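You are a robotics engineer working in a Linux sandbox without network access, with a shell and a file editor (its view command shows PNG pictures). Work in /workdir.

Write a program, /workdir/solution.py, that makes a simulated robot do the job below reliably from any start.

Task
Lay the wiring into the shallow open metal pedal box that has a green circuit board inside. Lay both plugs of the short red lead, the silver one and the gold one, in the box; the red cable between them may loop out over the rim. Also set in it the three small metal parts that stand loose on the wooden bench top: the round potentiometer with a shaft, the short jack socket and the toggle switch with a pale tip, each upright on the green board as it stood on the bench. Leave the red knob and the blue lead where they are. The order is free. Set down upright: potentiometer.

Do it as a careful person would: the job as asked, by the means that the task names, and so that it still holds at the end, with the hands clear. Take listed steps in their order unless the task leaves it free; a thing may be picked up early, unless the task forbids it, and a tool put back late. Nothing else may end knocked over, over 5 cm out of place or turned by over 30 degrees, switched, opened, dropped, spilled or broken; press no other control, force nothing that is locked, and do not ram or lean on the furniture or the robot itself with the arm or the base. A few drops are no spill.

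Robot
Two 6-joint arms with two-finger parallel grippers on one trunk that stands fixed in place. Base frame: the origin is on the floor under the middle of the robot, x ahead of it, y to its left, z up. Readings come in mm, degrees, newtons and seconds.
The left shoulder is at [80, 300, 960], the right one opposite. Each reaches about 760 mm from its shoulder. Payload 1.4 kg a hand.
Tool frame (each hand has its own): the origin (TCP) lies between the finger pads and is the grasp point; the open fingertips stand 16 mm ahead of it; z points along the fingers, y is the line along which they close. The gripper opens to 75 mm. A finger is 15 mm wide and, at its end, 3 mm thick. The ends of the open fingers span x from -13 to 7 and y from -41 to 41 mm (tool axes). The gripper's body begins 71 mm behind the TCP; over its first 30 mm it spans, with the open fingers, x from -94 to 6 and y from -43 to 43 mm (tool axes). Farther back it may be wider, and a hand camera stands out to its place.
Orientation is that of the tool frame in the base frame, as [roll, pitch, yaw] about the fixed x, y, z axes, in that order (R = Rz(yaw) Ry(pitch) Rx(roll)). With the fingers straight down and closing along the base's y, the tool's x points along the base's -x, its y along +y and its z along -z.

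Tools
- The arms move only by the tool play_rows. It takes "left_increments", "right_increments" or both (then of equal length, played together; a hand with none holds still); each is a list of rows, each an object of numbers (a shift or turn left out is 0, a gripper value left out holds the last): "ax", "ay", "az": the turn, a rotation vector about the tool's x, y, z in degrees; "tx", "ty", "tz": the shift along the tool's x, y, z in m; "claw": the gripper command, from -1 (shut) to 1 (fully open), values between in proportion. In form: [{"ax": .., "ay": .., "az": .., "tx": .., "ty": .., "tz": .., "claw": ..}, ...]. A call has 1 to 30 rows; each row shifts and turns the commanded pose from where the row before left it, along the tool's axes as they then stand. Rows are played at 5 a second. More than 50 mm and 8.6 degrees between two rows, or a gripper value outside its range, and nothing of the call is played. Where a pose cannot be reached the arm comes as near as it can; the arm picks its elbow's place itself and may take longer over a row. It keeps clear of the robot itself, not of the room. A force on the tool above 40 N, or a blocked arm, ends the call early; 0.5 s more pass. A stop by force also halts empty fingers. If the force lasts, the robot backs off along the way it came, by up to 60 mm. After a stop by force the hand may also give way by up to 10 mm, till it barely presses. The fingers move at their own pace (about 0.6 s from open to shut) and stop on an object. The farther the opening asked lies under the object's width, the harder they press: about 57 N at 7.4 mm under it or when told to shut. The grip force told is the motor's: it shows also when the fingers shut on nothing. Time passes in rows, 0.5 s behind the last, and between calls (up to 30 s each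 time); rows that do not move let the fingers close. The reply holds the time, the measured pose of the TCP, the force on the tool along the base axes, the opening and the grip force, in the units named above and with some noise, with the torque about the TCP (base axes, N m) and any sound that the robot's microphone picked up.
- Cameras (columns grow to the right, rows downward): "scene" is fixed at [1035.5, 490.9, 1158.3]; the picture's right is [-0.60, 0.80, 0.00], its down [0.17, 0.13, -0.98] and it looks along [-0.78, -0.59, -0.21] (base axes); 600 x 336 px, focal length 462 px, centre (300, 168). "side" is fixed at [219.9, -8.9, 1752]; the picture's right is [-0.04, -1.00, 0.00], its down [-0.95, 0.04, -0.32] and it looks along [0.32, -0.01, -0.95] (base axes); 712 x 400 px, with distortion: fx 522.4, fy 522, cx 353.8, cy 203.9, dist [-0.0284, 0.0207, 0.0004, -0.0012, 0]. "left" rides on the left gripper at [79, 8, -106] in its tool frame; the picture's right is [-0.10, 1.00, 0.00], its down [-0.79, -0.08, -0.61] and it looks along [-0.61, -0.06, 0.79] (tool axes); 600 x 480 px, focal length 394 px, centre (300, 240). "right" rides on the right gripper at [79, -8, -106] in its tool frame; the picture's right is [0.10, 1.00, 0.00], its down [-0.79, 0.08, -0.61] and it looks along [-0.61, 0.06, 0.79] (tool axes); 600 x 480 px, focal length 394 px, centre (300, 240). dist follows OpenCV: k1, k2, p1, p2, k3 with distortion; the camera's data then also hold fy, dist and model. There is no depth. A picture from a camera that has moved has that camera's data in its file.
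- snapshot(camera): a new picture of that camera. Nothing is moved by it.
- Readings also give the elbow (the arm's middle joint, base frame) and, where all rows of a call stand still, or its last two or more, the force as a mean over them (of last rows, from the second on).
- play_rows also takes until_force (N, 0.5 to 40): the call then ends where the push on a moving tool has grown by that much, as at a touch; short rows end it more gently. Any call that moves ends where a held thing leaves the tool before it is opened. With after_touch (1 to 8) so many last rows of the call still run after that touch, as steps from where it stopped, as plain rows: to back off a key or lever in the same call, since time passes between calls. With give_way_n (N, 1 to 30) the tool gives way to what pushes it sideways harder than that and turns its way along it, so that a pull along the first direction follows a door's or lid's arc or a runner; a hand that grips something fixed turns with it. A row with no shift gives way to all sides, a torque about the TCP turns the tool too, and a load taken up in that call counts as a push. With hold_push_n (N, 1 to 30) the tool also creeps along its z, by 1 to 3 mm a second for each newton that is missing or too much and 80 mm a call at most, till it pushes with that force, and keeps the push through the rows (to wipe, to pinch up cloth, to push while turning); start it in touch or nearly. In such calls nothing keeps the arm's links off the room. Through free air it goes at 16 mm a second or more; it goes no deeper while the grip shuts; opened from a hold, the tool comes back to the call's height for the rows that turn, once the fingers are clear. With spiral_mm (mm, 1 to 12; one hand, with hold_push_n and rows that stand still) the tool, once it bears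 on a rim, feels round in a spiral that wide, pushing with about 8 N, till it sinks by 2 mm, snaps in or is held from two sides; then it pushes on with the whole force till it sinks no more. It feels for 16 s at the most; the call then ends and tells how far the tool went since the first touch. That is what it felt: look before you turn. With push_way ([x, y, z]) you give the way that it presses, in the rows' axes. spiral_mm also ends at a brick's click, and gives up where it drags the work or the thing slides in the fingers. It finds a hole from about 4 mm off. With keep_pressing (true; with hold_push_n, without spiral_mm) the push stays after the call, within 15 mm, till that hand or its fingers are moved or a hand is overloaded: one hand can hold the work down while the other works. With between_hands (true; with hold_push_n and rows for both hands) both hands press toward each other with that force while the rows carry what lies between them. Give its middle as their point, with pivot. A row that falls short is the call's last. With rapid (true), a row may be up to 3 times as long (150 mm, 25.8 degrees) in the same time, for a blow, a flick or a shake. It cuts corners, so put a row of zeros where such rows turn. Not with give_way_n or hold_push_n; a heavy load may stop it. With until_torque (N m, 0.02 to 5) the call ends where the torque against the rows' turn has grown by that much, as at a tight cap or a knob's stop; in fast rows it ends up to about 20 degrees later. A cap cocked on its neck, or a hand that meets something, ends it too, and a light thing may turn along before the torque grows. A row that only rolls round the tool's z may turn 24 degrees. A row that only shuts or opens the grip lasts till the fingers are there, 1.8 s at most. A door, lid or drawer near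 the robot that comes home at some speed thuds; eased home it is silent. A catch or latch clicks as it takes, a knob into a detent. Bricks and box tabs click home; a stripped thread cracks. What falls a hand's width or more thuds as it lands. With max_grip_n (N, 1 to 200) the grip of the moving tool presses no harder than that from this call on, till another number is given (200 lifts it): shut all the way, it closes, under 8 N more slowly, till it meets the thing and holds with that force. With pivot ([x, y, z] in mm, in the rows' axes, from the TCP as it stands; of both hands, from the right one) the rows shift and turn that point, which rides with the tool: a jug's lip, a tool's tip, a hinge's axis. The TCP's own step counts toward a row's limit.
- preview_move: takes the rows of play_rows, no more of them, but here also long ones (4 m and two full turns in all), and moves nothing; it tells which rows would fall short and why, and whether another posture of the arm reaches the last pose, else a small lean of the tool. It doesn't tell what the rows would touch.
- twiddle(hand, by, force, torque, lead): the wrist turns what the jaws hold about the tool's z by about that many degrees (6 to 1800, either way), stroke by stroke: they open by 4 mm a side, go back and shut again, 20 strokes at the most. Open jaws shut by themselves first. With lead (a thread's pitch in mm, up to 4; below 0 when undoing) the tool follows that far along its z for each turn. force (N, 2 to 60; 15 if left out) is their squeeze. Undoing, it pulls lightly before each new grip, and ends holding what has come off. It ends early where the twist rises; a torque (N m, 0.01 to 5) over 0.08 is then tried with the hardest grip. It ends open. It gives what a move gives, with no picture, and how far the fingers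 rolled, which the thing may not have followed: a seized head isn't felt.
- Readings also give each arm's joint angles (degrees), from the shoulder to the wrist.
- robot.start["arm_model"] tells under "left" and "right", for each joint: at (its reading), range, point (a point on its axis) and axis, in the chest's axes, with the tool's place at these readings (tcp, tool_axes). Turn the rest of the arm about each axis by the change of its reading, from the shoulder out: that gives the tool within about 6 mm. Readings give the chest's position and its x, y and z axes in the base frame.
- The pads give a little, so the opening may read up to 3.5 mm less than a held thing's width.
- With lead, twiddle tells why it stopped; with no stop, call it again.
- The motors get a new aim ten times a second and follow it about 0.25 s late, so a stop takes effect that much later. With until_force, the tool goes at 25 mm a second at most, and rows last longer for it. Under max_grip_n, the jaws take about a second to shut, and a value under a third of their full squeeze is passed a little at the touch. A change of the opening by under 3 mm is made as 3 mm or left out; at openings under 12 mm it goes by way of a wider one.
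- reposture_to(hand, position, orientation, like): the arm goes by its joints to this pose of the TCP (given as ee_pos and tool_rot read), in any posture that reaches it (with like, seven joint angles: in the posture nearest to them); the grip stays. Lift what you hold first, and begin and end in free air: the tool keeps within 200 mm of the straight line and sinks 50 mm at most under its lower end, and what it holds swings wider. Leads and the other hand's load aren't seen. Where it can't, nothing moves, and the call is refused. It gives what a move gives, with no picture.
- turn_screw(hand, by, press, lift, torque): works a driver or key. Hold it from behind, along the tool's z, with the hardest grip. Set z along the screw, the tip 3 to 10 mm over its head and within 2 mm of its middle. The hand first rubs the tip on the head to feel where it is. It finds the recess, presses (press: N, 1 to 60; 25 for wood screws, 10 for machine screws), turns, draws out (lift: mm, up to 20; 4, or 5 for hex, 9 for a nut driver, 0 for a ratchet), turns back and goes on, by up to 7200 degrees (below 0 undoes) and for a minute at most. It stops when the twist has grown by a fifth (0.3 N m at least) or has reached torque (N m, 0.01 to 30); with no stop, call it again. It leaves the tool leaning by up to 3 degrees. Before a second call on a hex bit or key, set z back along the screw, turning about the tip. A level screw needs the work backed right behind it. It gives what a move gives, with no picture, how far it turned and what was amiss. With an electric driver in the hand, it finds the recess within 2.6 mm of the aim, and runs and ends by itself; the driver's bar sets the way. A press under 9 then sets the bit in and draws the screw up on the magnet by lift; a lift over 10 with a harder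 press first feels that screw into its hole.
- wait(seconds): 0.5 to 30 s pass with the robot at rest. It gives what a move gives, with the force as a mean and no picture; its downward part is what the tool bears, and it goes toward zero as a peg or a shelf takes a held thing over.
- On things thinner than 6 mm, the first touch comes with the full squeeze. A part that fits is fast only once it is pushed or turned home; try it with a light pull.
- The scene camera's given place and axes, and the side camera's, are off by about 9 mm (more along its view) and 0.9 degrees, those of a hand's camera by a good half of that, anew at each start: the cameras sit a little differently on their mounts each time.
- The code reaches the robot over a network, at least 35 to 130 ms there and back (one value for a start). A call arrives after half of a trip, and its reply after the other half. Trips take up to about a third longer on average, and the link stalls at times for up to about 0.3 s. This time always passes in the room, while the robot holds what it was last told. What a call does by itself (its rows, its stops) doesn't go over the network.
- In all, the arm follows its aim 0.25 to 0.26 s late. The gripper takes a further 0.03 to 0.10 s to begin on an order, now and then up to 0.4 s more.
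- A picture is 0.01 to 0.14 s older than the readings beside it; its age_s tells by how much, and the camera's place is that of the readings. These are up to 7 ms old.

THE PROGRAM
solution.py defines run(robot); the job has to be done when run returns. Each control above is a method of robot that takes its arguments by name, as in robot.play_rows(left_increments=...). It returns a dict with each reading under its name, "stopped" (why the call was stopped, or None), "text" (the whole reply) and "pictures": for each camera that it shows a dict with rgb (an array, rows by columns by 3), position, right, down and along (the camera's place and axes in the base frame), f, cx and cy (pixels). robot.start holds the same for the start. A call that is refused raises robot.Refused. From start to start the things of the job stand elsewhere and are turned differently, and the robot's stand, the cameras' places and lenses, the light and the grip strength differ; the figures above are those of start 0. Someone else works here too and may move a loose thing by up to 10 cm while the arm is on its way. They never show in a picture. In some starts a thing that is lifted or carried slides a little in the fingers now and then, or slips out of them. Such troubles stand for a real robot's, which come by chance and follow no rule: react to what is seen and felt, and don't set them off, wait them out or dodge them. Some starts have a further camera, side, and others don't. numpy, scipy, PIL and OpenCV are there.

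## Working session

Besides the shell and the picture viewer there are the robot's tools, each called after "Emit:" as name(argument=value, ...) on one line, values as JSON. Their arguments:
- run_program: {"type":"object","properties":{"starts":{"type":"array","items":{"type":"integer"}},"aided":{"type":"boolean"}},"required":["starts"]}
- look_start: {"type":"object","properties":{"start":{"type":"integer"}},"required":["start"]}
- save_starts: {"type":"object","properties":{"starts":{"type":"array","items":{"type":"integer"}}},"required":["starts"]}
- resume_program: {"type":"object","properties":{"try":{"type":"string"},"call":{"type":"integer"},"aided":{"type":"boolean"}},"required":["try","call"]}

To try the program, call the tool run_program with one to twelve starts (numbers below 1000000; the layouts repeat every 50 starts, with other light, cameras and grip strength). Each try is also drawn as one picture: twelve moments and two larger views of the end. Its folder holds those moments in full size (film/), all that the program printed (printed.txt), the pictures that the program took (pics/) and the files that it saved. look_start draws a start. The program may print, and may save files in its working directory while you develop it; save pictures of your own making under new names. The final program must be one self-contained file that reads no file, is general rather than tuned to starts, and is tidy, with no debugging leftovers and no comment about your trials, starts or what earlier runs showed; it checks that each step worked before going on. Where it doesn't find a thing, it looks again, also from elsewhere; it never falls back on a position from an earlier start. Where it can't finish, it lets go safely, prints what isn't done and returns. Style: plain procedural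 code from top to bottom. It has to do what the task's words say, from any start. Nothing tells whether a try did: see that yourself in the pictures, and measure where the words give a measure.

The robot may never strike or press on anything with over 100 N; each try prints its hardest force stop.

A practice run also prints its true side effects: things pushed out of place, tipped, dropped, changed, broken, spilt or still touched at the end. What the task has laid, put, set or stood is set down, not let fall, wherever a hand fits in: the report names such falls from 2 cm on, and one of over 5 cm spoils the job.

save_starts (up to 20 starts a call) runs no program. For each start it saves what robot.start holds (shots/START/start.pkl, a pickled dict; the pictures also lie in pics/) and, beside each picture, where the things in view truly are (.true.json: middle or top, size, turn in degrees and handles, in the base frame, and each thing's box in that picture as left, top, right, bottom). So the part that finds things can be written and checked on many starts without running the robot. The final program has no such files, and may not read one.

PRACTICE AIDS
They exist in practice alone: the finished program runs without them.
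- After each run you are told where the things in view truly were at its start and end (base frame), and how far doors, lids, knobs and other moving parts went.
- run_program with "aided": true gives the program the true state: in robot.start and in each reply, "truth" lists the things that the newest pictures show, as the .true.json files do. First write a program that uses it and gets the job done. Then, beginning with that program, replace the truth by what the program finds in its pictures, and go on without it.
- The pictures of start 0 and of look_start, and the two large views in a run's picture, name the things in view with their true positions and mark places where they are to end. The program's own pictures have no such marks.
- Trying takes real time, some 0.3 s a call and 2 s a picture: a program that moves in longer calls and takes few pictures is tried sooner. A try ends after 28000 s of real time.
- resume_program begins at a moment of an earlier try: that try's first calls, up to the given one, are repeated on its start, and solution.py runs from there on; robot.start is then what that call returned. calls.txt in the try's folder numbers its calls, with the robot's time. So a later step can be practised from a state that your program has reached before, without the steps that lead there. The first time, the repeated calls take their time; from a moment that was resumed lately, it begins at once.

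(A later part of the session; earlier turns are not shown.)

```bash
cd /workdir && cat src/e_plan.py
```

```text
# ---------------------------------------------------------------- planning

def surface(name, p, u):
    """Points all over a thing."""
    side = unit(np.cross(u, [0.6, 0.7, 0.4]))
    ring = level(np.arange(0, 360, 45)) @ [side, np.cross(u, side), u]
    return np.vstack([p + z * u + radius * ring for low, high, radius, _ in THINGS[name]["shape"]
                      for z in np.linspace(low, high, int((high - low) / 8) + 2)])


def obstacles(without=None):
    """Points on the box and on all known things but one."""
    p, R = WORLD["box"]
    edge = np.array([[a, b] for a in np.linspace(-1, 1, 19) for b in (-1, 1)])
    walls = [np.c_[RIM[:2] * sides, np.full(len(edge), z)] for sides in (edge, edge[:, ::-1]) for z in (14, RIM[2])]
    points = p + np.vstack(walls + [POSTS + 3 * level(angle) for angle in (0, 90, 180, 270)]) @ R.T
    return np.vstack([points] + [surface(name, *SEEN[name]) for name in SEEN if name != without])


def beside(points, p, u, first, last):
    """Level distance of points from the stretch of the line p + s * u between two values of s."""
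    offset = points - p
    along = np.clip((offset * u).sum(-1), first, last)
    return norm((offset - along[..., None] * u)[..., :2])


def hand_room(p, R, width, points):
    """Distance from the hand at each of many poses to the nearest of the points."""
    local = np.float32(points - p[:, None]) @ np.float32(R)
    x, y, z = np.moveaxis(local, -1, 0)
    back = np.interp(z, [-71, -48, -28, -3, 16], [-94, -90, -50, -25, -8])
    thickness = np.interp(z, [-50, -40, -3, 16], [32, 27, 8, 3])
    fingers = np.max([x - 7 - 40 * ramp(-z, 100, 20), 0.7 * (back - x),
                      0.9 * (abs(y) - width / 2 - thickness), z - TIP[2]], axis=0)
    return np.minimum(fingers, norm(local - CAMERA) - 17).min(1)


def distance_to(name, p, u, points):
    along = (points - p) @ u
    aside = norm(points - p - along[..., None] * u)
    return np.min([np.max([low - along, along - high, aside - radius], axis=0)
                   for low, high, radius, _ in THINGS[name]["shape"]], axis=0)


def lift_over(hand, p, R, width):
    """How far each of many poses has to rise for the hand and its load to clear the known things."""
    lifts, load = np.zeros(len(p)), ARM[hand]["load"]
    if "box" in WORLD and lowest(p, R).min() < BENCH + 120:
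        points = obstacles(load and load[0])
        for lift in range(0, 100, 4):
            room = hand_room(p + UP * lift, R, width, points)
            if load:
                room = np.minimum(room, distance_to(*load, (points - UP * lift - p[:, None]) @ R).min(1))
            lifts[room < 9] = lift + 4
    return lifts


def plan_hand(hand, name, target, in_hand, width, misfit):
    """The pose of least cost that brings a point of the hand to a target: (cost, position, axes)."""
    swivel, tilt, lean = np.mgrid[-72:73:4, 24:59:2, -10:11:5].reshape(3, -1)
    R = tool_axes(heading(target - ARM[hand]["base"]) + swivel, tilt, lean)
    p = target - R @ in_hand
    reach = slack(hand, p, R)
    cost = misfit(R, tilt) + 0.04 * abs(swivel) + 0.2 * abs(lean) + 0.3 * np.maximum(14 - reach, 0)
    cost += 0.01 * np.maximum(50 - np.degrees(joints(hand, p, R)[:, 2]), 0) ** 2
    cost[(reach < 2) | ((p + R @ CAMERA)[:, 2] < BENCH + 33)] = np.inf
    best = np.argsort(cost)[:700]
    room = hand_room(p[best], R[best], width, obstacles(name))
    cost = cost[best] + np.maximum(9 - room, 0) + 4 * np.maximum(3 - room, 0)
    if cost.min() == np.inf:
        raise Trouble(f"the {hand} arm does not reach {np.round(target)}")
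    return cost.min(), p[best[cost.argmin()]], R[best[cost.argmin()]]


def pad(name):
    """The point of the fingers that goes to a thing's grip point: their very end for low things."""
    return PAD_END if THINGS[name]["grip"] < 20 else PAD


def grip_point(name):
    p, u = SEEN[name]
    return p + u * THINGS[name]["grip"]


def plan_grasp(hand, name, wanted_tilt):
    """Axes and opening of the hand for gripping a thing across its axis, from a side not yet tried."""
    u = SEEN[name][1]

    def misfit(R, tilt):
        skew = abs(angle_between(R[:, :, 1], u) - 90)
        again = sum(np.maximum(28 - angle_between(R[:, :, 1], way), 0) for way in GRIPS[name])
        return skew * (0.1 + skew / 50 if name in PLUGS else 2) + 0.03 * (tilt - wanted_tilt) ** 2 + 0.2 * again

    plans = []
    for spare, penalty in ((22, 0), (15, 3), (9, 8)):
        width = THINGS[name]["width"] + spare
        cost, _, R = plan_hand(hand, name, grip_point(name), pad(name), width, misfit)
        plans.append((cost + penalty, R, width))
    return min(plans, key=lambda plan: plan[0])[1:]


def plan_release(hand, name, origin, axis, p, u):
    """The pose of the hand that gives the thing in it the pose (p, u)."""
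    now = true_pose(hand)[1]

    def misfit(R, _):
        return (0.05 if name in PLUGS else 0.2) * angle_between(R @ axis, u) ** 2 + 0.02 * angle_between(R[:, :, 1], now[:, 1])

    return plan_hand(hand, name, p, origin, THINGS[name]["width"] + 10, misfit)[1:]


def plan_tilt(hand, name, p, u):
    """The tilt at which to grip a thing so that the hand can give it the pose (p, u)."""
    def misfit(R, tilt):
        return 0.02 * (tilt - 36) ** 2 + abs(angle_between(R[:, :, 1], u) - 90)

    R = plan_hand(hand, name, p + u * THINGS[name]["grip"], pad(name), THINGS[name]["width"] + 10, misfit)[2]
    return angle_between(R[:, 2], -UP)


def layout_gaps(poses):
    """For arrangements of the five things, how far each may be off before it meets something or leaves the board."""
    box, R = WORLD["box"]
    posts = box + POSTS @ R.T
    radius = {name: THINGS[name]["shape"][0][2] for name in PARTS}

    def inset(points, outline):
        return (outline[:2] - abs((points - box) @ R)[..., :2]).min(-1)

    def left_of_silver(points):
        return np.cross(way, points - silver)[..., 2]

    (silver, way), (p, u) = (poses[plug] for plug in PLUGS)
    gaps = [-left_of_silver(p + s * u) - room for s, room in ((-46, 7), (-20, 14), (0, 19), (20, 14), (50, 14))]
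    for name, other in itertools.combinations(PARTS, 2):
        gaps.append(norm((poses[name][0] - poses[other][0])[..., :2]) - radius[name] - radius[other])
    for name in PARTS:
        p = poses[name][0]
        gaps += [inset(p, BOARD) - radius[name] + 4, left_of_silver(p)]
        gaps += [norm((p - post)[..., :2]) - radius[name] - 2.5 for post in posts]
        gaps.append(beside(p, silver + 28 * way, way @ turn(-42), 0, 70) - radius[name] - 8)
    for plug in PLUGS:
        p, u = poses[plug]
        gaps += [inset(p + s * u, BOARD) + 1 for s in (-15, 10)]
        gaps += [inset(p - 46 * u, RIM) - 2, inset(p + 20 * u, RIM) - 6]
        for post in posts:
            gaps += [beside(post, p, u, -3, 6) - 14, beside(post, p, u, -17, 17) - 9, beside(post, p, u, -46, 70) - 5]
        for name in PARTS:
            part = poses[name][0]
            gaps += [beside(part, p, u, -12, 2) - THINGS[name]["room"], beside(part, p, u, -46, 80) - radius[name] - 5]
    return np.array(np.broadcast_arrays(*gaps))


def layout_cost(names, genes):
    """Poses and cost of arrangements; the genes are a place on the board and a heading for each thing."""
    box, R = WORLD["box"]
    poses = dict(SEEN)
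    cost = 0
    for name, gene in zip(names, np.moveaxis(genes, 1, 0)):
        p = box + gene[:, :2] @ R[:, :2].T + UP * BOARD[2]
        if name in PLUGS:
            poses[name] = p + UP * (PLUG_RADIUS + 1), level(gene[:, 2])
            axes = tool_axes(gene[:, 2], 46)
            cost += np.maximum(22 - slack("right", p + UP * 32 - axes @ PAD_END, axes), 0) ** 2 / 100
            cost += ((gene[:, 2] - 8) / 35) ** 2
        else:
            poses[name] = p, np.tile(UP, (len(p), 1))
            cost += np.maximum(norm((p - ARM["left"]["base"])[:, :2]) - 620, 0) ** 2 / 2000
    cost += (angle_between(*(poses[plug][1] for plug in PLUGS)) / 22) ** 2
    return poses, cost + (np.logaddexp(0, (5 - layout_gaps(poses)) / 2) ** 2).sum(0)


def plan_layout(movable=None):
    """Poses on the board for the things outside the box and for `movable`, with the least gap they leave.

    It is the best arrangement of several populations that are evolved side by side.
    """
    names = [name for name in THINGS if name == movable or name not in SEEN or over_box(SEEN[name][0]) < 0]
    if not names:
        return {}, np.inf
    spread = np.r_[BOARD[:2], 50]
    genes = RANDOM.uniform(-1, 1, (16, 100, len(names), 3)) * spread
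    for generation in range(70):
        poses, cost = layout_cost(names, genes.reshape(-1, len(names), 3))
        best = np.argsort(cost.reshape(16, -1), axis=1)[:, :10].repeat(10, axis=1)
        changes = RANDOM.normal(size=genes.shape) * (RANDOM.random(genes.shape) < 0.3)
        genes = genes[np.arange(16)[:, None], best] + changes * spread * 0.6 * 0.945 ** generation
    layout = {name: (poses[name][0][cost.argmin()], poses[name][1][cost.argmin()]) for name in names}
    return layout, layout_gaps(SEEN | layout).min()
```

```bash
cd /workdir && cat src/f_job.py
```

```text
# ---------------------------------------------------------------- looking for things

def locate(robot, hand, name, place):
    """Look closely around a place, from other sides if need be; tell whether the thing is there."""
    hints = []
    for swivel in (0, 25, -25):
        target = np.r_[place[:2], BENCH + 10]
        if look_pose(hand, target, 200, swivel) is None:
            continue
        p, u, score = search(look_at(robot, hand, target, 200, swivel), name, place, 160)
        note('locate', name, swivel, p, u, round(score, 2), err(robot, name, p, u))
        if score > 0.5 or score > 0.33 and any(norm(p - hint) < 8 for hint in hints):
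            SEEN[name] = p, u
            return True
        if score > 0.25:
            place = p
            hints.append(p)
    return False


def find(robot, hand, name, also=()):
    """Find a thing where it was last seen, else by looking over the bench, noting others on the way."""
    if name in SEEN and locate(robot, hand, name, SEEN[name][0]):
        return
    missing = [other for other in also if other not in SEEN and other != name] + [name]
    places = [[x, y * SIDE[hand], BENCH] for y in (200, 20, 340, -140) for x in (420, 630)]
    for place in [WORLD["box"][0] + [0, 170 * SIDE[hand], 0]] + places:
        view = look_at(robot, hand, place, 300)
        for other, (p, _, score) in [(other, search(view, other, place, 220)) for other in missing]:
            note('survey', place, other, p, round(score, 2), err(robot, other, p, _))
            if score > 0.25 and locate(robot, hand, other, p):
                missing.remove(other)
        if not missing:
            return
    if name in missing:
        raise Trouble(f"the {name} is not to be found")


def track(robot, hand, name):
    """Measure a thing again from close by; gives the score of the match."""
    p, u, score = refine(look(robot, hand), name, *SEEN[name], (2.5, 2.5, 2), (4, 4, 5) if name in PLUGS else (0, 0, 0))
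    note('track', name, p - SEEN[name][0], round(score, 2), err(robot, name, p, u))
    if score > 0.3:
        SEEN[name] = p, u
    return score


def green_fits(view):
    """Whether the green in a view lies where the board is taken to be."""
    p, R = WORLD["box"]
    grid = np.mgrid[-64:65:2, -52:53:2, :1].reshape(3, -1).T + UP * BOARD[2]
    green, inset = sample(view["green"], project(view, p + grid @ R.T)), (BOARD - abs(grid))[:, :2].min(1)
    return green[inset > 0].mean() > 0.1 and green[inset < -4].sum() < 0.075 * green[inset > 0].sum()


def content_shifts(view):
    """How far the things in the box are off their known places, for those that show close to them."""
    found = [(SEEN[name][0], *refine(view, name, *SEEN[name], (2, 2, 1), (0, 0, 0))) for name in PLACED]
    return [p - known for known, p, _, score in found if score > 0.4 and norm(p - known) < 9]


def follow_box(view):
    """Take over the box's place from a view, moving its contents and goals along; tell whether it shows."""
    p0, R0 = WORLD["box"]
    p, R, count = fit_board(view, p0, R0)
    note('box', count, green_fits(view), p + R[:, 2] * BOARD[2] - p0 - UP * BOARD[2], np.degrees(unrot(R @ R0.T)))
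    if count < 30:
        if shifts := content_shifts(view):
            p, R = p0 + np.mean(shifts, 0), R0
        elif green_fits(view):
            return True
        elif box := find_board(view, 36):
            p, R = box
        else:
            return False
    p, R = np.r_[(p + R[:, 2] * BOARD[2])[:2], BENCH], turn(heading(R[:, 0]))
    for poses in (SEEN, GOAL):
        for name, (place, axis) in poses.items():
            if over_box(place) > 0:
                poses[name] = p + R @ R0.T @ (place - p0), R @ R0.T @ axis
    WORLD["box"] = p, R
    return True


def is_in_place(name):
    p, u = SEEN[name]
    if name in PLUGS:
        return over_box(p + np.outer([-44, 18], u)).min() > 0
    return over_box(p) > 9 and u[2] > 0.95


def inspect_box(robot, hand):
    """Check that the box and all that was put in it are still there; what is not has to be done again."""
    unseen, box_seen = list(PLACED), False
    for swivel, distance in ((0, 215), (25, 200), (-25, 200), (0, 300)):
        view = look_at(robot, hand, WORLD["box"][0] + UP * BOARD[2], distance, swivel)
        box_seen |= follow_box(view)
        for name in list(unseen):
            p, u, score = search(view, name, SEEN[name][0], 20)
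            note('inspect', name, swivel, None if p is None else p - SEEN[name][0], round(score, 2), err(robot, name, p, u))
            if score > 0.38:
                SEEN[name] = p, u
                unseen.remove(name)
        if box_seen and not unseen:
            break
    PLACED[:] = [name for name in PLACED if name not in unseen and is_in_place(name)]


# ---------------------------------------------------------------- handling

def approach(robot, hand, name, tilt):
    """Bring the open fingers over a thing that keeps its place; gives their axes."""
    for attempt in range(5):
        R, width = plan_grasp(hand, name, tilt)
        before = grip_point(name)
        hover = above(hand, before - R @ pad(name), R, 38)
        travel(robot, hand, *hover, width, pace=20)
        note('grasp', name, 'tilt', round(tilt), round(angle_between(R[:, 2], -UP)), 'az', round(heading(R[:, 2])), 'w', width)
        if track(robot, hand, name) > 0.3:
            if norm(grip_point(name) - before) < 5:
                return R
        else:
            find(robot, hand, name)
            if norm(grip_point(name) - before) < 7:
                travel(robot, hand, *hover, width, pace=20)
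                return R
    raise Trouble(f"the {name} does not keep still")


def pick_up(robot, hand, name, tilt):
    R = approach(robot, hand, name, tilt)
    for attempt in range(3):
        target = grip_point(name) - R @ pad(name)
        if attempt:
            glide(robot, hand, target + UP * 14, R, pace=5)
        glide(robot, hand, target, R, pace=5)
        settle(robot, hand, target, 1.5, 1.2)
        note('at grasp', true_pose(hand)[0] - target)
        if track(robot, hand, name) < 0.12:
            raise Trouble(f"the {name} is not between the fingers")
        miss = grip_point(name) - R @ pad(name) - true_pose(hand)[0]
        if norm(miss[:2]) < 3.5 and abs(miss[2]) < 3:
            break
    if norm(miss) > 7:
        raise Trouble(f"the fingers do not get down to the {name}")
    set_fingers(robot, hand, 0, max_grip_n=40 if name in PLUGS else 30)
    p, R = true_pose(hand)
    axis = unit((SEEN[name][1] @ R) * [1, 0, 1])
    ARM[hand]["load"] = name, ((grip_point(name) - p) @ R) * [1, 0, 1] - axis * THINGS[name]["grip"], axis
    note('closed', ARM[hand]["width"], ARM[hand]["load"][1])
    GRIPS[name].append(R[:, 1])
    if abs(ARM[hand]["width"] - THINGS[name]["width"]) > 4.2:
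        let_go(robot, hand)
        raise Trouble(f"the fingers got no proper hold of the {name}")
    rise(robot, hand, 8)
    check_grip(hand)


def is_holding(hand):
    return ARM[hand]["load"] is not None and ARM[hand]["width"] > 2


def check_grip(hand):
    if not is_holding(hand):
        raise Trouble(f"the {ARM[hand]['load'][0]} is not in the fingers")


def measure_load(view):
    """See how the thing sits in the fingers; a match that does not lie between them is ignored."""
    hand = view["hand"]
    name, origin, axis = ARM[hand]["load"]
    p, R = true_pose(hand, view["q"])
    seen, u, score = refine(view, name, p + R @ origin, R @ axis, (1.5, 1.5, 4), (3, 3, 3))
    note('load', name, 1, seen - p - R @ origin, u, round(angle_between(u, R @ axis)), round(score, 2), ARM[hand]["width"], err(None, name, seen, u))
    origin, axis = (seen - p) @ R, u @ R
    if score > 0.2 and (abs(origin + axis * THINGS[name]["grip"] - pad(name)) < [12, 3.5, 12]).all():
        ARM[hand]["load"] = name, origin, axis


def touch_down(robot, hand, p):
    """Lower the hand onto a position, or until what it holds bears on something."""
    arm = ARM[hand]
    for step in range(25):
        miss, before = p - true_pose(hand)[0], arm["read"][0][2]
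        if miss[2] > -1.5:
            return
        nudge(robot, hand, np.clip(miss * (abs(miss) > 1) * [0.6, 0.6, 0.8], [-2, -2, -4], 2))
        if before - arm["read"][0][2] < 0.7 and leads(hand)[1] < np.radians(-1.5):
            return


def set_down(robot, hand):
    """Carry the load to its goal and let go of it there."""
    name = ARM[hand]["load"][0]
    target, R = plan_release(hand, *ARM[hand]["load"], *GOAL[name])
    for attempt in range(3):
        travel(robot, hand, *above(hand, target, R, 18), pace=12)
        check_grip(hand)
        view, before = look(robot, hand), target
        measure_load(view)
        if over_box(GOAL[name][0]) > 0 and not follow_box(view):
            travel(robot, hand, *above(hand, target, R, 40), pace=12)
            if not follow_box(look(robot, hand)):
                raise Trouble("the box is no longer where it was")
        target, R = plan_release(hand, *ARM[hand]["load"], *GOAL[name])
        if norm(target - before) < 7:
            break
    note('release', name, 'tilt', round(angle_between(R[:, 2], -UP)), 'az', round(heading(R[:, 2])), 'miss', round(angle_between(R @ ARM[hand]["load"][2], GOAL[name][1])))
    glide(robot, hand, target + UP * 10, R, pace=5)
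    settle(robot, hand, target + UP * 10, 1.2, 5)
    glide(robot, hand, target + UP * 3, R, pace=3)
    touch_down(robot, hand, target)
    check_grip(hand)
    note('touched', true_pose(hand)[0] - target)
    measure_load(look(robot, hand))  # dev
    note('   truth', err(robot, name, *GOAL[name]))
    if true_pose(hand)[0][2] > target[2] + 6:
        rise(robot, hand, 12)
        raise Trouble(f"something is in the way of the {name}")
    let_go(robot, hand)
    SEEN[name] = GOAL[name]


def let_go(robot, hand):
    arm = ARM[hand]
    set_fingers(robot, hand, max(arm["width"] + 12, 16))
    arm["load"] = None
    rise(robot, hand, 27)


def recover(robot, hand):
    """After trouble, put back what is still held, note where a lost thing fell, and lift the hand clear."""
    arm = ARM[hand]
    if is_holding(hand):
        name = arm["load"][0]
        GOAL[name] = SEEN[name]
        if tried(set_down, robot, hand):
            return
    if arm["load"]:
        name, origin, axis = arm["load"]
        p, R = true_pose(hand)
        SEEN[name] = np.r_[(p + R @ origin)[:2], SEEN[name][0][2]], SEEN[name][1]
        if is_holding(hand):
            tried(touch_down, robot, hand, p - UP * 100)
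        let_go(robot, hand)
    else:
        rise(robot, hand, 27)


# ---------------------------------------------------------------- the job

def tried(step, *arguments):
    """Run a step; tell whether it worked, and print why if it did not."""
    try:
        step(*arguments)
        return True
    except Trouble as trouble:
        print("Trouble:", trouble)
        note('TROUBLE', trouble)
        return False


def start_up(robot):
    for hand in SIDE:
        set_up_arm(hand, robot.start)
        make_view(hand, robot.start["pictures"][hand])
    for hand in SIDE:
        p, R = true_pose(hand)
        glide(robot, hand, p + [-30, 0, 90], R, pace=25)
        park(robot, hand)
    calibrate(robot, "right")
    park(robot, "right")
    calibrate(robot, "left")


def put_in(robot, hand, name):
    """Put a thing in the box, unless it is found there in a place that leaves room for the rest."""
    find(robot, hand, name, PARTS[::-1] if name in PARTS else PLUGS[::-1])
    layout, gap = plan_layout(name)
    if not is_in_place(name) or plan_layout()[1] < min(gap - 4, 0):
        GOAL[name] = layout[name]
        note('layout', round(gap, 1), layout[name][0], round(heading(layout[name][1])))
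        pick_up(robot, hand, name, plan_tilt(hand, name, *GOAL[name]))
        set_down(robot, hand)
    PLACED.append(name)


def choose_hand(name):
    """The left hand takes the parts and the right one the plugs, unless a thing lies too far from it."""
    hand = "left" if name in PARTS else "right"
    if name not in SEEN:
        return hand
    return min(SIDE, key=lambda other: max(norm((SEEN[name][0] - ARM[other]["base"])[:2]), 655) - (other == hand))


def run(robot):
    tries = dict.fromkeys(THINGS, 5 if tried(start_up, robot) else 0)
    hand = "left"
    while waiting := [name for name in THINGS if name not in PLACED and tries[name]]:
        name = waiting[0]
        tries[name] -= 1
        if hand != choose_hand(name):
            tried(park, robot, hand)
            hand = choose_hand(name)
        note('=====', name, robot.t, robot.n)
        if not tried(put_in, robot, hand, name):
            tried(recover, robot, hand)
        tried(inspect_box, robot, hand)
    tried(park, robot, hand)
    for name in THINGS:
        print(f"The {name} is in the box." if name in PLACED else f"Not done: the {name} is not in the box.")
```

```bash
cd /workdir && cat src/c_see.py
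```

```text
# ---------------------------------------------------------------- pictures

def camera_pose(hand, view, errors=None):
    """Where the camera truly stood for a view."""
    arm = ARM[hand]
    errors = arm["errors"] if errors is None else errors
    p, R = true_pose(hand, view["q"], errors)
    return p + R @ (view["offset"] + arm["mount"]), R @ rot(np.radians(errors[10:])) @ view["axes"]


def look(robot, hand):
    """Take a picture; a view holds it with its camera and the colour maps the finders use."""
    return make_view(hand, robot.snapshot(camera=hand)["pictures"][hand])


def make_view(hand, picture):
    arm = ARM[hand]
    axes = Rotation.from_matrix(np.array([picture[k] for k in ("right", "down", "along")]).T).as_matrix()
    if "camera" not in arm:
        p, R = arm["read"]
        arm["camera"] = R.T @ (picture["position"] - p), R.T @ axes
    offset, mounting = arm["camera"]
    R = axes @ mounting.T
    rgb = cv2.GaussianBlur(picture["rgb"].astype(np.float32), (0, 0), 0.7)
    logs = np.log(rgb + 8)
    red, yellow = logs[..., 0] - logs[..., 1], logs[..., 1] - logs[..., 2]
    lighter = logs[..., 1] - cv2.blur(logs[..., 1], (21, 21))
    view = {
        "hand": hand, "q": joints(hand, picture["position"] - R @ offset, R), "offset": offset, "axes": mounting,
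        "f": picture["f"], "centre": np.array([picture["cx"], picture["cy"]]) - 0.5, "width": arm["width"],
        "rgb": rgb, "green": ramp(-red, 0.25, 0.25) * ramp(yellow, 0.25, 0.15),
        "dots": [ramp(red, 0.4, 0.3), ramp(-yellow, 0, 0.3) * ramp(-red, 0.12, 0.1),
                 ramp(-abs(red - 0.14), -0.24, 0.18) * ramp(yellow, 0.14, 0.1) * ramp(lighter, 0, 0.3)],
    }
    view["eye"], view["R"] = camera_pose(hand, view)
    view["colours"], view["edges"] = colour_maps(red, yellow, logs[..., 1]), edge_maps(rgb)
    return view


def colour_maps(red, yellow, light):
    """How well each pixel fits each colour, judged against the wood in the same picture."""
    wood = (abs(red - 0.33) < 0.22) & (abs(yellow - 0.47) < 0.27)
    wood |= wood.mean() < 0.01
    red, yellow, light = (image - np.median(image[wood]) for image in (red, yellow, light))
    plain = ramp(-abs(red + 0.22), -0.33, 0.15) * ramp(-abs(yellow + 0.25), -0.4, 0.15)
    grey = ramp(-red - yellow, 0.25, 0.25) * plain * ramp(light, -1.1, 0.4)
    return {
        "wood": ramp(-np.hypot(red, yellow), -0.16, 0.1) * ramp(light, -1.1, 0.4),
        "grey": grey, "metal": np.maximum(grey, 0.4 * plain), "pale": grey * ramp(light, -0.5, 0.6),
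        "brass": ramp(yellow, 0.15, 0.2) * ramp(-abs(red - 0.05), -0.3, 0.15),
        "brown": ramp(red, -0.03, 0.15) * ramp(-red, -0.45, 0.2) * ramp(-light, 0.4, 0.4),
        "dark": ramp(-light, 0.5, 0.5) * plain, "red": ramp(red, 0.35, 0.3),
    }


def edge_maps(rgb):
    """Each pixel's edge as a vector of twice its direction, sharp and blurred."""
    red, green, blue = cv2.split(np.log(rgb + 20))
    layers = np.dstack([(red + green + blue) / 3, 1.5 * (red - green), 1.5 * (green - blue)])
    gx, gy = (cv2.Sobel(layers, cv2.CV_32F, *order, scale=1 / 8) for order in ((1, 0), (0, 1)))
    xx, yy, xy = (gx * gx).sum(-1), (gy * gy).sum(-1), (gx * gy).sum(-1)
    sharp = np.dstack([yy - xx, -2 * xy]) / (xx + yy + 0.03 ** 2)[..., None]
    return sharp, cv2.GaussianBlur(sharp, (0, 0), 1.8)


def project(view, points):
    local = (np.asarray(points) - view["eye"]) @ view["R"]
    return local[..., :2] / np.maximum(local[..., 2:], 1) * view["f"] + view["centre"]


def on_plane(view, pixels, z):
    flat = (np.asarray(pixels, float) - view["centre"]) / view["f"]
    rays = np.concatenate([flat, np.ones_like(flat[..., :1])], -1) @ view["R"].T
    return view["eye"] + rays * (z - view["eye"][2]) / np.minimum(rays[..., 2:], -1e-3)


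def sample(image, pixels):
    """The image's values at any array of pixel places; zero outside the picture."""
    count = pixels.size // 2
    grid = np.resize(np.float32(pixels), (count // 256 + 1, 256, 2))
    values = cv2.remap(image, grid, None, cv2.INTER_LINEAR).reshape((-1,) + image.shape[2:])
    return values[:count].reshape(pixels.shape[:-1] + image.shape[2:])


def look_pose(hand, target, distance, swivel=0, least_tilt=0):
    """The steepest pose in reach, if any, that shows the target where the fingers leave the picture free."""
    azimuth = heading(target - ARM[hand]["base"]) + swivel
    for extra in range(0, 200, 20):
        for tilt in range(least_tilt, 50, 3):
            R = tool_axes(azimuth, tilt)
            p = target - R @ (CAMERA + (distance + extra) * np.array([-0.34, 0, 0.94]))
            if lowest(p, R) > BENCH + 95 and slack(hand, p, R) > 4:
                return p, R
    return None


def look_at(robot, hand, target, distance, swivel=0, least_tilt=0, width=0):
    pose = look_pose(hand, np.asarray(target, float), distance, swivel, least_tilt)
    if pose is None:
        raise Trouble(f"the {hand} hand cannot look at {np.round(target)}")
    travel(robot, hand, *pose, width)
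    return look(robot, hand)


# ---------------------------------------------------------------- the box and the calibration

def guess_board(view):
    """Rough poses of the box, best first, from matching the board's pattern to the large green patches."""
    _, _, stats, middles = cv2.connectedComponentsWithStats((view["green"] > 0.5).astype(np.uint8))
    grid = np.mgrid[-55:56, -55:56][::-1].transpose(1, 2, 0) * 2.0
    guesses = []
    for patch, lift in itertools.product(1 + np.argsort(-stats[1:, 4])[:2], (-25, 0, 25)):
        middle = on_plane(view, middles[patch], BENCH + BOARD[2] + lift)
        if stats[patch, 4] < 300 or norm(middle - view["eye"]) > 700:
            continue
        pixels = project(view, middle + np.pad(grid, ((0, 0), (0, 0), (0, 1))))
        top = np.dstack([sample(image, pixels) for image in [view["green"]] + view["dots"]])
        top[..., 1:] *= cv2.blur(top[..., 0], (9, 9))[..., None] > 0.3
        for yaw, pattern in board_patterns():
            _, score, _, at = cv2.minMaxLoc(cv2.matchTemplate(top, pattern, cv2.TM_CCORR))
            guesses.append((score, middle + np.r_[(np.array(at) - 20) * 2, -BOARD[2]], turn(yaw)))
    return [guess[1:] for guess in sorted(guesses, key=lambda guess: -guess[0])[:4]]


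def board_patterns():
    if "patterns" not in WORLD:
        grid = np.mgrid[-35:36, -35:36][::-1].transpose(1, 2, 0) * 2.0
        WORLD["patterns"] = []
        for yaw in range(0, 360, 6):
            local = grid @ turn(yaw)[:2, :2]
            spots = np.exp(-((local[:, :, None] - RESISTORS[:, :2]) ** 2 / [32, 18]).sum(-1))
            layers = [np.clip((BOARD[:2] - abs(local)).min(-1) / 4, -1, 1)]
            layers += [spots @ (2.0 + 4 * (RESISTOR_COLOURS == colour)) - 1 for colour in range(3)]
            WORLD["patterns"].append((yaw, np.dstack(layers).astype(np.float32)))
    return WORLD["patterns"]


def board_marks(view, p, R, reach):
    """Resistors and board edges near their expected places: (model point, direction, pixel) each."""
    marks = []
    disc = np.mgrid[-12:13, -12:13].reshape(2, -1).T / 12
    for point, colour in zip(RESISTORS, RESISTOR_COLOURS):
        middle = project(view, p + R @ point)
        steps = project(view, p + (point + np.eye(3)) @ R.T) - middle
        spread = steps * np.array([[4 + reach], [1.5 + reach], [1.5]])
        window = np.linalg.cholesky(2 * spread.T @ spread + 2 * np.eye(2))
        pixels = middle + disc @ window.T
        weight = sample(view["dots"][colour], pixels) * (norm(disc) < 1)
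        area = sum(abs(np.linalg.det(steps[pair])) * size for pair, size in (([0, 1], 24), ([0, 2], 24), ([1, 2], 9)))
        if 0.35 < weight.sum() * np.linalg.det(window) / 144 / area < 1.7:
            marks += [(point, direction, weight @ pixels / weight.sum()) for direction in np.eye(2)]
    green = np.maximum(view["rgb"][..., 1] - view["rgb"][..., 0], 0) * cv2.dilate(view["green"], np.ones((5, 5)))
    eye = R.T @ (view["eye"] - p)
    for axis, sign, share in itertools.product((0, 1), (-1, 1), np.linspace(-0.9, 0.9, 9)):
        if eye[2] - BOARD[2] < 0.55 * (sign * eye[axis] - BOARD[axis]):
            continue
        point = BOARD * ([sign, share, 1] if axis == 0 else [share, sign, 1])
        at, along, out = project(view, p + (point + [np.zeros(3), np.eye(3)[1 - axis], np.eye(3)[axis] * sign]) @ R.T)
        along = (along - at) / norm(along - at)
        out = out - at - along * (along @ (out - at))
        steps = np.arange(-int(norm(out) * reach * 2 + 3), int(norm(out) * reach * 2 + 3) + 0.1, 0.5)
        out /= norm(out)
        pixels = at + steps[:, None] * out + np.arange(-2, 3)[:, None, None] * along
        profile = sample(green, pixels).mean(0)
        drop = profile[:-2] - profile[2:]
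        if inside(view, pixels).all() and drop.max() > 5 and profile[-1] < 0.5 * profile[0]:
            weight = np.maximum(drop - 0.6 * drop.max(), 0) * (abs(np.arange(len(drop)) - drop.argmax()) < 4)
            marks.append((point, out, at + out * (weight @ steps[1:-1]) / weight.sum()))
    return [np.array(column) for column in zip(*marks)]


def inside(view, pixels):
    return ((pixels > 1) & (pixels < np.array(view["rgb"].shape[1::-1]) - 2)).all(-1)


def fit_board(view, p, R, stiffness=0.07):
    """Refine a pose of the box; gives the pose and how many marks agree with it."""
    for reach in (4, 3, 2, 1, 1):
        marks = board_marks(view, p, R, reach)
        if not marks or len(marks[0]) < 12:
            return p, R, 0
        points, directions, pixels = marks

        def misses(x):
            seen = project(view, p + x[:3] + points @ (rot(x[3:] / 100) @ R).T)
            return np.r_[((seen - pixels) * directions).sum(1), x * [0.07, 0.07, 0.07, stiffness, stiffness, 0.07]]

        fit = least_squares(misses, np.zeros(6), loss="cauchy", f_scale=0.6 * reach)
        p, R = p + fit.x[:3], rot(fit.x[3:] / 100) @ R
    return p, R, int((abs(fit.fun[:-6]) < 0.8).sum())


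def find_board(view, enough=52):
    for p, R in guess_board(view):
        p, R, count = fit_board(view, p, R)
        if count >= enough and R[2, 2] > 0.98:
            return p, R
    return None


def measure_fingers(views):
    """Shift of the camera on its mount, from the fingertips that stay dark in all views; None if unclear."""
    view, brightest = views[-1], np.max([view["rgb"] for view in views], axis=(0, 3))
    tips = np.array([[TIP[0], sign * (view["width"] / 2 + TIP[1]), TIP[2]] for sign in (-1, 1)])
    onboard = dict(view, eye=view["offset"], R=view["axes"])
    seen = []
    for tip in tips:
        left, top = np.round(project(onboard, tip)).astype(int) - 45
        patch = cv2.resize(brightest[top:top + 91, left:left + 91], None, fx=3, fy=3)
        ground, finger = np.percentile(patch[:90], 30), np.percentile(patch[-40:], 10)
        _, labels, stats, _ = cv2.connectedComponentsWithStats((patch < 0.3 * ground + 0.7 * finger).astype(np.uint8))
        if ground < 1.7 * finger or len(stats) < 2:
            return None
        pixels = np.argwhere(labels == 1 + stats[1:, 4].argmax())[:, ::-1] / 3 + [left - 1 / 3, top - 1 / 3]
        reach = pixels @ -np.array([0.1 * SIDE[view["hand"]], 1]) / 1.005
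        end = pixels[reach > reach.max() - 2]
        if not 2.5 < np.ptp(end[:, 0]) < 10 or end[:, 1].min() < top + 2:
            return None
        seen.append(end.mean(0) - [0, 1])
    fit = least_squares(lambda x: (project(onboard, tips - x) - seen).ravel(), np.zeros(3))
    return fit.x if abs(fit.fun).max() < 3.5 and norm(fit.x) < 35 else None


def fit_calibration():
    """Fit the joint errors of both arms and the box's place to all sightings; gives the worst misfit."""
    hands = [hand for hand in ARM if ARM[hand]["sightings"]]
    spread = np.array([0.7, 1.2, 1.5, 2.5, 2.5, 2.5, 1.2, 1.2, 1.2, 6, 0.5, 0.5, 0.5])
    p0, R0 = WORLD["box"]

    def misses(x):
        p, R = p0 + [x[0], x[1], 0], turn(x[2]) @ R0
        out = []
        for hand, errors in zip(hands, x[3:].reshape(-1, 13)):
            for view, (seen_p, seen_R) in ARM[hand]["sightings"]:
                eye, axes = camera_pose(hand, view, errors)
                out += [(eye + axes @ seen_p - p - UP * BOARD[2]) / 1.2, np.degrees(unrot(axes @ seen_R @ R.T)) / 0.3]
        return np.r_[np.ravel(out), (x[3:].reshape(-1, 13) / spread).ravel()]

    fit = least_squares(misses, np.concatenate([np.zeros(3)] + [ARM[hand]["errors"] for hand in hands]))
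    WORLD["box"] = p0 + [fit.x[0], fit.x[1], 0], turn(fit.x[2]) @ R0
    for hand, errors in zip(hands, fit.x[3:].reshape(-1, 13)):
        ARM[hand]["errors"] = errors
    return abs(fit.fun[:-13 * len(hands)]).max()


def add_sighting(view):
    """Use a view of the box for the calibration, beginning afresh if it contradicts the others."""
    box = find_board(view)
    if box is None:
        return False
    p, R = box
    seen = view["R"].T @ (p + R[:, 2] * BOARD[2] - view["eye"]), view["R"].T @ R
    arm, errors = ARM[view["hand"]], {hand: ARM[hand]["errors"] for hand in ARM}
    arm["sightings"].append((view, seen))
    if "box" not in WORLD or fit_calibration() > 9:
        for hand in ARM:
            ARM[hand].update(errors=errors[hand], sightings=[])
        arm["sightings"].append((view, seen))
        WORLD["box"] = np.r_[p[:2], BENCH], turn(heading(R[:, 0]))
        fit_calibration()
    return True


def calibrate(robot, hand):
    arm = ARM[hand]
    places = [[x, y * SIDE[hand], BENCH] for y in (0, -120, 120) for x in (540, 440, 640)]
    if "box" in WORLD:
        places.insert(0, WORLD["box"][0])
    if not any(add_sighting(look_at(robot, hand, place, 340)) for place in places):
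        raise Trouble("the box is not to be found")
    views, mount = [], None
    for distance, swivel, tilt in ((220, 0, 0), (240, 25, 15), (240, -25, 15), (260, 0, 30), (300, 15, 0), (300, -15, 0),
                                   (200, 10, 25), (200, -10, 25), (200, 40, 0), (200, -40, 0)):
        views.append(look_at(robot, hand, WORLD["box"][0] + UP * BOARD[2], distance, swivel, tilt, 75))
        add_sighting(views[-1])
        if len(views) > 3 and mount is None:
            mount = measure_fingers(views)
        if len(arm["sightings"]) > 3 and mount is not None:
            break
    if len(arm["sightings"]) < 2:
        raise Trouble(f"the {hand} arm cannot be calibrated")
    if mount is not None:
        arm["mount"] = mount
    fit_calibration()
    note('calibrated', hand, len(views), len(arm["sightings"]), mount, arm["errors"], fit_calibration())
```

```bash
cd /workdir && cat src/d_find.py; cat dev/hooks.py; cat dev/sub.py dev/sum.py; ls dev runs; cat dev/t35.py
```

```text
# ---------------------------------------------------------------- finding the things

def probes(name):
    """Points on a thing's outline with their directions, and points on each cylinder's skin.

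    They are given along the picture's plane, toward the camera and along the thing's axis.
    """
    thing = THINGS[name]
    if "probes" not in thing:
        points, tangents, skins = [], [], []
        for low, high, radius, colour in thing["shape"]:
            if colour is None:
                continue
            count = int((high - low) / 2.5)
            for z, side in itertools.product(np.linspace(low, high, 2 * count + 1)[1::2], (-1, 1)):
                points.append([side * radius, 0, z])
                tangents.append(UP)
            for z, angle in itertools.product((low, high), np.linspace(5, 365, int(radius / 1.6 + 1.5) * 4, False)):
                points.append(radius * level(angle) + UP * z)
                tangents.append(level(angle + 90))
            skin = [radius * level(np.r_[55, 90, 125]) + UP * z for z in np.linspace(low, high, 7)[1::2] if count]
            skin += [0.7 * radius * level(np.arange(0, 360, 60)) + UP * z for z in (low - 0.1, high + 0.1)]
            skins.append((np.vstack(skin).astype(np.float32), colour))
        thing["probes"] = np.float32(points), np.float32(tangents), skins
        thing["block probes"] = block_probes(np.array(thing.get("block", UP)))
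    return thing["probes"]


def unhidden(name, points, rise):
    """Which probes the thing does not hide itself; `rise` is the view's share along its axis."""
    rise = np.where(abs(rise) < 1e-3, 1e-3, rise).astype(np.float32)[:, None]
    run = np.sqrt(np.maximum(1 - rise * rise, 1e-6))
    across, toward, z = points.T
    free = True
    for low, high, radius, _ in THINGS[name]["shape"]:
        half = np.sqrt(np.maximum((radius - 0.3) ** 2 - across ** 2, 0))
        first, second = (low - z) / rise, (high - z) / rise
        enter = np.maximum(np.maximum(np.minimum(first, second), (-half - toward) / run), 0)
        free &= np.minimum(np.maximum(first, second), (half - toward) / run) - enter < 0.3
    return free


def block_probes(half):
    """Points on the edges of a block, with their directions and the two faces that meet there."""
    signs = list(itertools.product(range(3), (-1, 1), (-1, 1), (-0.75, -0.25, 0.25, 0.75)))
    return np.float32([[half * (np.roll([share, a, b], axis) + UP), np.eye(3)[axis], np.roll([0, a, b], axis)]
                       for axis, a, b, share in signs]).transpose(1, 0, 2)


def match(view, name, p, u, spin=None, blurred=False, coloured=True):
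    """How well the thing's outline and colours agree with the picture at each of many poses, 0 to 1."""
    points, tangents, skins = probes(name)
    origin, axis = np.float32((p - view["eye"]) @ view["R"]), np.float32(u @ view["R"])
    side = unit(np.cross(origin, axis))
    frame = np.stack([side, np.cross(side, axis), axis], 1)
    rise = -(axis * unit(origin)).sum(1)

    def flatten(places, axes):
        local = origin[:, None] + places @ axes
        return local[..., :2] / np.maximum(local[..., 2:], 1)

    def outline(places, directions, axes, shown):
        flat, way = flatten(places, axes), directions @ axes
        dx, dy = np.moveaxis(way[..., :2] - flat * way[..., 2:], -1, 0)
        length = np.hypot(dx, dy) + 1e-6
        edge = sample(view["edges"][blurred], flat * view["f"] + view["centre"])
        agreement = (edge[..., 0] * (dx * dx - dy * dy) + 2 * edge[..., 1] * dx * dy) / length
        return np.array([(shown * agreement).sum(1), (shown * length).sum(1)])

    sums = outline(points, tangents, frame, unhidden(name, points, rise))
    if spin is not None and "block" in THINGS[name]:
        points, tangents, faces = THINGS[name]["block probes"]
        turned = np.float32(Rotation.from_rotvec(np.outer(spin, UP)).as_matrix()) @ frame
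        eye = -origin[:, None] @ turned.transpose(0, 2, 1)
        sums += outline(points, tangents, turned, ((eye - points) * faces > 0).any(-1))
    score = np.maximum(sums[0] / sums[1], 0)
    for skin, colour in skins if coloured else []:
        free = unhidden(name, skin, rise)
        fits = sample(view["colours"][colour], flatten(skin, frame) * view["f"] + view["centre"])
        score *= np.clip(((fits * free).sum(1) + 0.6) / (free.sum(1) + 1) / 0.6, 0.1, 1) ** (1 / len(skins))
    return score


def refine(view, name, p, u, shift, lean):
    """Best pose near a guess, with its score; `shift` and `lean` are how far origin and axis may be off."""
    scale = np.r_[shift, np.radians(lean)]
    middle, spread, spin = np.zeros(6), np.eye(6), None
    for step in range(12):
        tries = middle + RANDOM.normal(size=(400 if step < 2 else 150, 6)) @ spread.T
        tries[0] = middle
        ps, us = p + tries[:, :3] * scale[:3], unit(u + tries[:, 3:] * scale[3:])
        if step > 1:
            spins = np.radians(np.arange(0, 180, 3))
            spin = np.full(len(ps), spins[match(view, name, ps[[0] * 60], us[[0] * 60], spins, step < 5, False).argmax()])
        scores = match(view, name, ps, us, spin, step < 4, step < 4)
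        order = np.argsort(0.004 * (tries ** 2).sum(1) - scores)
        best = tries[order[:20]]
        spread = np.linalg.cholesky((best - middle).T @ (best - middle) / 20 + 1e-3 * np.eye(6))
        middle = best[:8].mean(0)
    return ps[order[0]], us[order[0]], match(view, name, ps, us, spin)[order[0]]


def rest_poses(name):
    """Heights of the origin over the floor, with the axes the thing may have there."""
    if name in PLUGS:
        return [(PLUG_RADIUS, axis) for axis in level(np.arange(0, 360, 8))]
    return [(0, UP)]


def search(view, name, middle, radius):
    """The best pose of a thing resting on the bench or the board near a place, with its score."""
    grid = np.mgrid[-radius:radius:2.5, -radius:radius:2.5, :1].reshape(3, -1).T
    grid = grid[norm(grid) < radius] + np.r_[middle[:2], BENCH]
    grid[over_box(grid) > 0, 2] += BOARD[2]
    around = project(view, grid[:, None] + 24 * level(np.arange(0, 360, 30)))
    likely = (sample(view["colours"]["wood"], around).mean(1) > 0.35) | (over_box(grid) > 0)
    for other in set(SEEN) - {name}:
        likely &= norm(grid - SEEN[other][0]) > 12
    grid = grid[likely & inside(view, project(view, grid + UP * 8)) & (norm(grid - view["eye"]) < 480)]
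    cues = [(z, cv2.dilate(view["colours"][colour], np.ones((7, 7)))) for z, colour in THINGS[name]["cues"]]
    poses = [np.zeros((0, 6))]
    for height, axis in rest_poses(name):
        places = grid + UP * height
        for z, colour in cues:
            places = places[sample(colour, project(view, places[:, None] + z * axis))[:, 0] > 0.5]
        poses.append(np.c_[places, np.tile(axis, (len(places), 1))])
    poses = np.vstack(poses)
    found = [(None, None, 0)]
    if len(poses):
        chunks = np.array_split(poses, len(poses) // 2000 + 1)
        scores = np.concatenate([match(view, name, chunk[:, :3], chunk[:, 3:], blurred=True) for chunk in chunks])
        while len(found) < 5 and scores.max() > 0.08:
            p, u = poses[scores.argmax()].reshape(2, 3)
            found.append(refine(view, name, p, u, (2, 2, 1.5 if over_box(p) < 0 else 0.8), (4, 4, 4) if name in PLUGS else (0, 0, 0)))
            scores[norm(poses[:, :3] - p) < 8] = 0
    return max(found, key=lambda pose: pose[2])


def over_box(points):
    """How far places lie inside the box's rim; negative outside."""
    p, R = WORLD["box"]
    return (RIM[:2] - abs((points - p) @ R)[..., :2]).min(-1)


# ---- dev hooks
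import pickle, time, sys
LOG=[]
def note(*a):
    with open('notes.txt','a') as f: print('[%d]'%(len(LOG)-1),*[round(float(x),2) if isinstance(x,(float,np.floating)) else x for x in a],file=f)
np.set_printoptions(precision=1,suppress=True,linewidth=200)
NAMES={'jack':'spare jack','potentiometer':'potentiometer','toggle':'spare toggle','silver plug':'red lead silver plug','gold plug':'red lead gold plug'}
class Spy:
    def __init__(s,r): s.r=r; s.start=r.start; s.Refused=r.Refused; s.truth=r.start.get('truth'); s.n=0; s.t=0; s.box=None
    def __getattr__(s,k):
        f=getattr(s.r,k)
        def g(**kw):
            r=f(**kw); s.n+=1; s.t=r.get('t',s.t)
            if k=='snapshot' and r.get('truth'):
                s.truth=r['truth']
                for t in s.truth:
                    if t['name']=='open pedal chassis': s.box=t
            if k=='snapshot' and kw['camera'] in ARM:
                h=kw['camera']; pic=dict(r['pictures'][h]); pic['png']=cv2.imencode('.png',pic.pop('rgb'))[1]
                fr=sys._getframe(1); tags=[]
                while fr and len(tags)<5: tags.append(fr.f_code.co_name); fr=fr.f_back
                LOG.append(dict(h=h,pic=pic,n=s.n,t=s.t,truth=r.get('truth'),box=s.box,arm={a:([] if a=="sightings" else b) for a,b in ARM[h].items()},world=pickle.loads(pickle.dumps({a:b for a,b in WORLD.items() if a!='patterns'})),seen=dict(SEEN),placed=list(PLACED),tag=tags))
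            if k=='play_rows':
                if 'sound' in r['text']: note('SOUND',[l for l in r['text'].split('\n') if 'sound' in l])
                if r['stopped']: note('STOPPED',s.n,r['stopped'])
            return r
        return g
SPY=[]
def err(robot,name,p,u):
    robot=SPY[0]
    T={t['name']:t for t in robot.truth or []}; t=T.get(NAMES[name]); b=robot.box
    if t is None or b is None or p is None: return ''
    bp,R=WORLD['box']; c=bp+R@turn(-b['yaw'])@(np.array(t['centre'])-b['centre']+[0,0,20])
    mid=p+u*{'jack':8,'potentiometer':15,'toggle':20}.get(name,-12)
    return '| err %s tilt %s yaw %s'%(mid-c,t.get('tilt'),t.get('yaw'))
PLAYS=[]
_play=play
def play(robot,hand,poses,width=None,**o):
    q0=ARM[hand]['q']; c0=joints(hand,*ARM[hand]['command'])
    try: _play(robot,hand,poses,width,**o)
    finally: PLAYS.append(dict(h=hand,n=robot.n,q0=q0,c0=c0,cmd=np.array([joints(hand,*x) for x in poses]),q1=ARM[hand]['q'],width=ARM[hand]['width'],load=ARM[hand]['load'],who=[sys._getframe(i).f_code.co_name for i in (1,2,3)]))
_run=run
def run(robot):
    robot=Spy(robot); SPY.append(robot); t0=time.process_time()
    try: _run(robot)
    finally:
        note('END',robot.t,robot.n,'cpu',time.process_time()-t0,PLACED); pickle.dump(LOG,open('log.pkl','wb')); pickle.dump(PLAYS,open('plays.pkl','wb'))
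def sub(path, old, new, n=1):
    path='/workdir/src/'+path; s=open(path).read(); assert s.count(old)==n,(path,old,s.count(old)); open(path,'w').write(s.replace(old,new))
import glob,re,sys,numpy as np
for f in sorted(sum([glob.glob('/workdir/runs/%s*/notes.txt'%a) for a in sys.argv[1:]],[])):
    L=open(f).read().split('\n'); print('==',f.split('/')[-2],[l for l in L if 'END' in l][0][:40])
    print('   closed',[l.split()[2] for l in L if ' closed ' in l],'| grasp z',[l.split()[-1][:-1] for l in L if 'at grasp' in l],'| touched z',[l.split()[-1][:-1] for l in L if 'touched' in l])
    print('   placed err',[re.search(r'err (\[.*?\])',l)[1] for l in L if '   truth' in l and 'err' in l],'gaps',[l.split()[2] for l in L if ' layout ' in l])
    for l in L:
        if re.search('TROUBLE|SOUND|STOPPED',l): print('   ',l[:140])
dev:
box0.py
boxfits.pkl
crop.py
e10.py
e2.py
e3.py
e4.py
e5.py
e6.py
e7.py
e8.py
e9.py
ends.py
fault.py
hooks.py
kin.py
lib0.py
m0.py
mont.py
off.py
pics.py
reach.py
show.py
sub.py
sum.py
t1.py
t10.py
t11.py
t12.py
t13.py
t14.py
t15.py
t16.py
t17.py
t18.py
t19.py
t2.py
t20.py
t21.py
t22.py
t23.py
t24.py
t25.py
t26.py
t27.py
t28.py
t29.py
t3.py
t30.py
t31.py
t32.py
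t33.py
t34.py
t35.py
t36.py
t4.py
t5.py
t6.py
t7.py
t8.py
t9.py
t_arm.py
t_box.py
t_cal.py
t_col.py
truths.py
vis0.py

runs:
003_start0
004_start0
005_start0
005_start14
005_start22
006_start0
007_start0
008_start0
009_start0
010_start0
011_start0
012_start0
013_start0
014_start1
014_start2
014_start3
014_start4
014_start5
014_start6
015_start0
015_start1
015_start3
015_start6
016_start10
016_start11
016_start12
016_start13
016_start14
016_start15
016_start16
016_start17
016_start3
016_start5
016_start8
016_start9
017_start10
017_start11
017_start15
017_start16
017_start8
017_start9
018_start18
018_start20
018_start21
018_start22
018_start23
018_start24
019_start25
019_start26
019_start27
019_start29
019_start50
019_start52
020_start30
020_start31
020_start32
021_start30
021_start80
022_start30
022_start51
022_start53
022_start54
022_start56
022_start75
023_start30
023_start54
023_start58
023_start59
023_start60
023_start75
024_start104
024_start125
024_start58
024_start61
024_start62
024_start63
025_start61
026_start108
026_start111
026_start175
026_start64
026_start65
026_start66
exec(open('/workdir/dev/off.py').read())
import time
def plan2(hand,name,target,in_hand,width,misfit,leans):
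    swivel, tilt, lean = np.reshape(np.meshgrid(np.arange(-72,73,4),np.arange(24,59,2),leans),(3,-1))
    R = tool_axes(heading(target - ARM[hand]["base"]) + swivel, tilt, lean)
    p = target - R @ in_hand
    reach = slack(hand, p, R)
    cost = misfit(R, tilt) + 0.04 * abs(swivel) + 0.2 * abs(lean) + 0.3 * np.maximum(14 - reach, 0)
    cost += 0.01 * np.maximum(50 - np.degrees(joints(hand, p, R)[:, 2]), 0) ** 2
    cost[(reach < 2) | ((p + R @ CAMERA)[:, 2] < BENCH + 33)] = np.inf
    best = np.argsort(cost)[:2000]
    pts=obstacles(name); 
    room = hand_room(p[best], R[best], width, pts)
    cost = cost[best] + np.maximum(9 - room, 0) + 4 * np.maximum(3 - room, 0)
    k=cost.argmin(); b=best[k]
    return '%4.1f(r%4.1f t%d l%d sk%d)'%(cost[k],room[k],tilt[b],lean[b],abs(angle_between(R[b][:,1],SEEN[name][1])-90))
for d in sys.argv[1:]:
    L=load(d); e=[e for e in L if e['tag'][2]=='approach' and 'silver plug' in e['placed']][0]
    view_of(e); SEEN.clear(); SEEN.update(e['seen']); name='gold plug'; p,u=SEEN[name]; print(d,[int(-over_box(p+s*u)) for s in (-40,-20,0,20)])
    def misfit(R,tilt):
        skew = abs(angle_between(R[:, :, 1], u) - 90); return skew*(0.1+skew/50)+0.03*(tilt-40)**2
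    for leans in ([-10,-5,0,5,10],[-24,-17,-10,-5,0,5,10,17,24]):
        for w in (30,24):
            t=time.time(); print('  lean',leans[-1],'w',w,*['s%d:'%s+plan2('right',name,p+s*u,PAD_END,w,misfit,leans) for s in (2,-8,-15,12)],'%.2f'%(time.time()-t))
```

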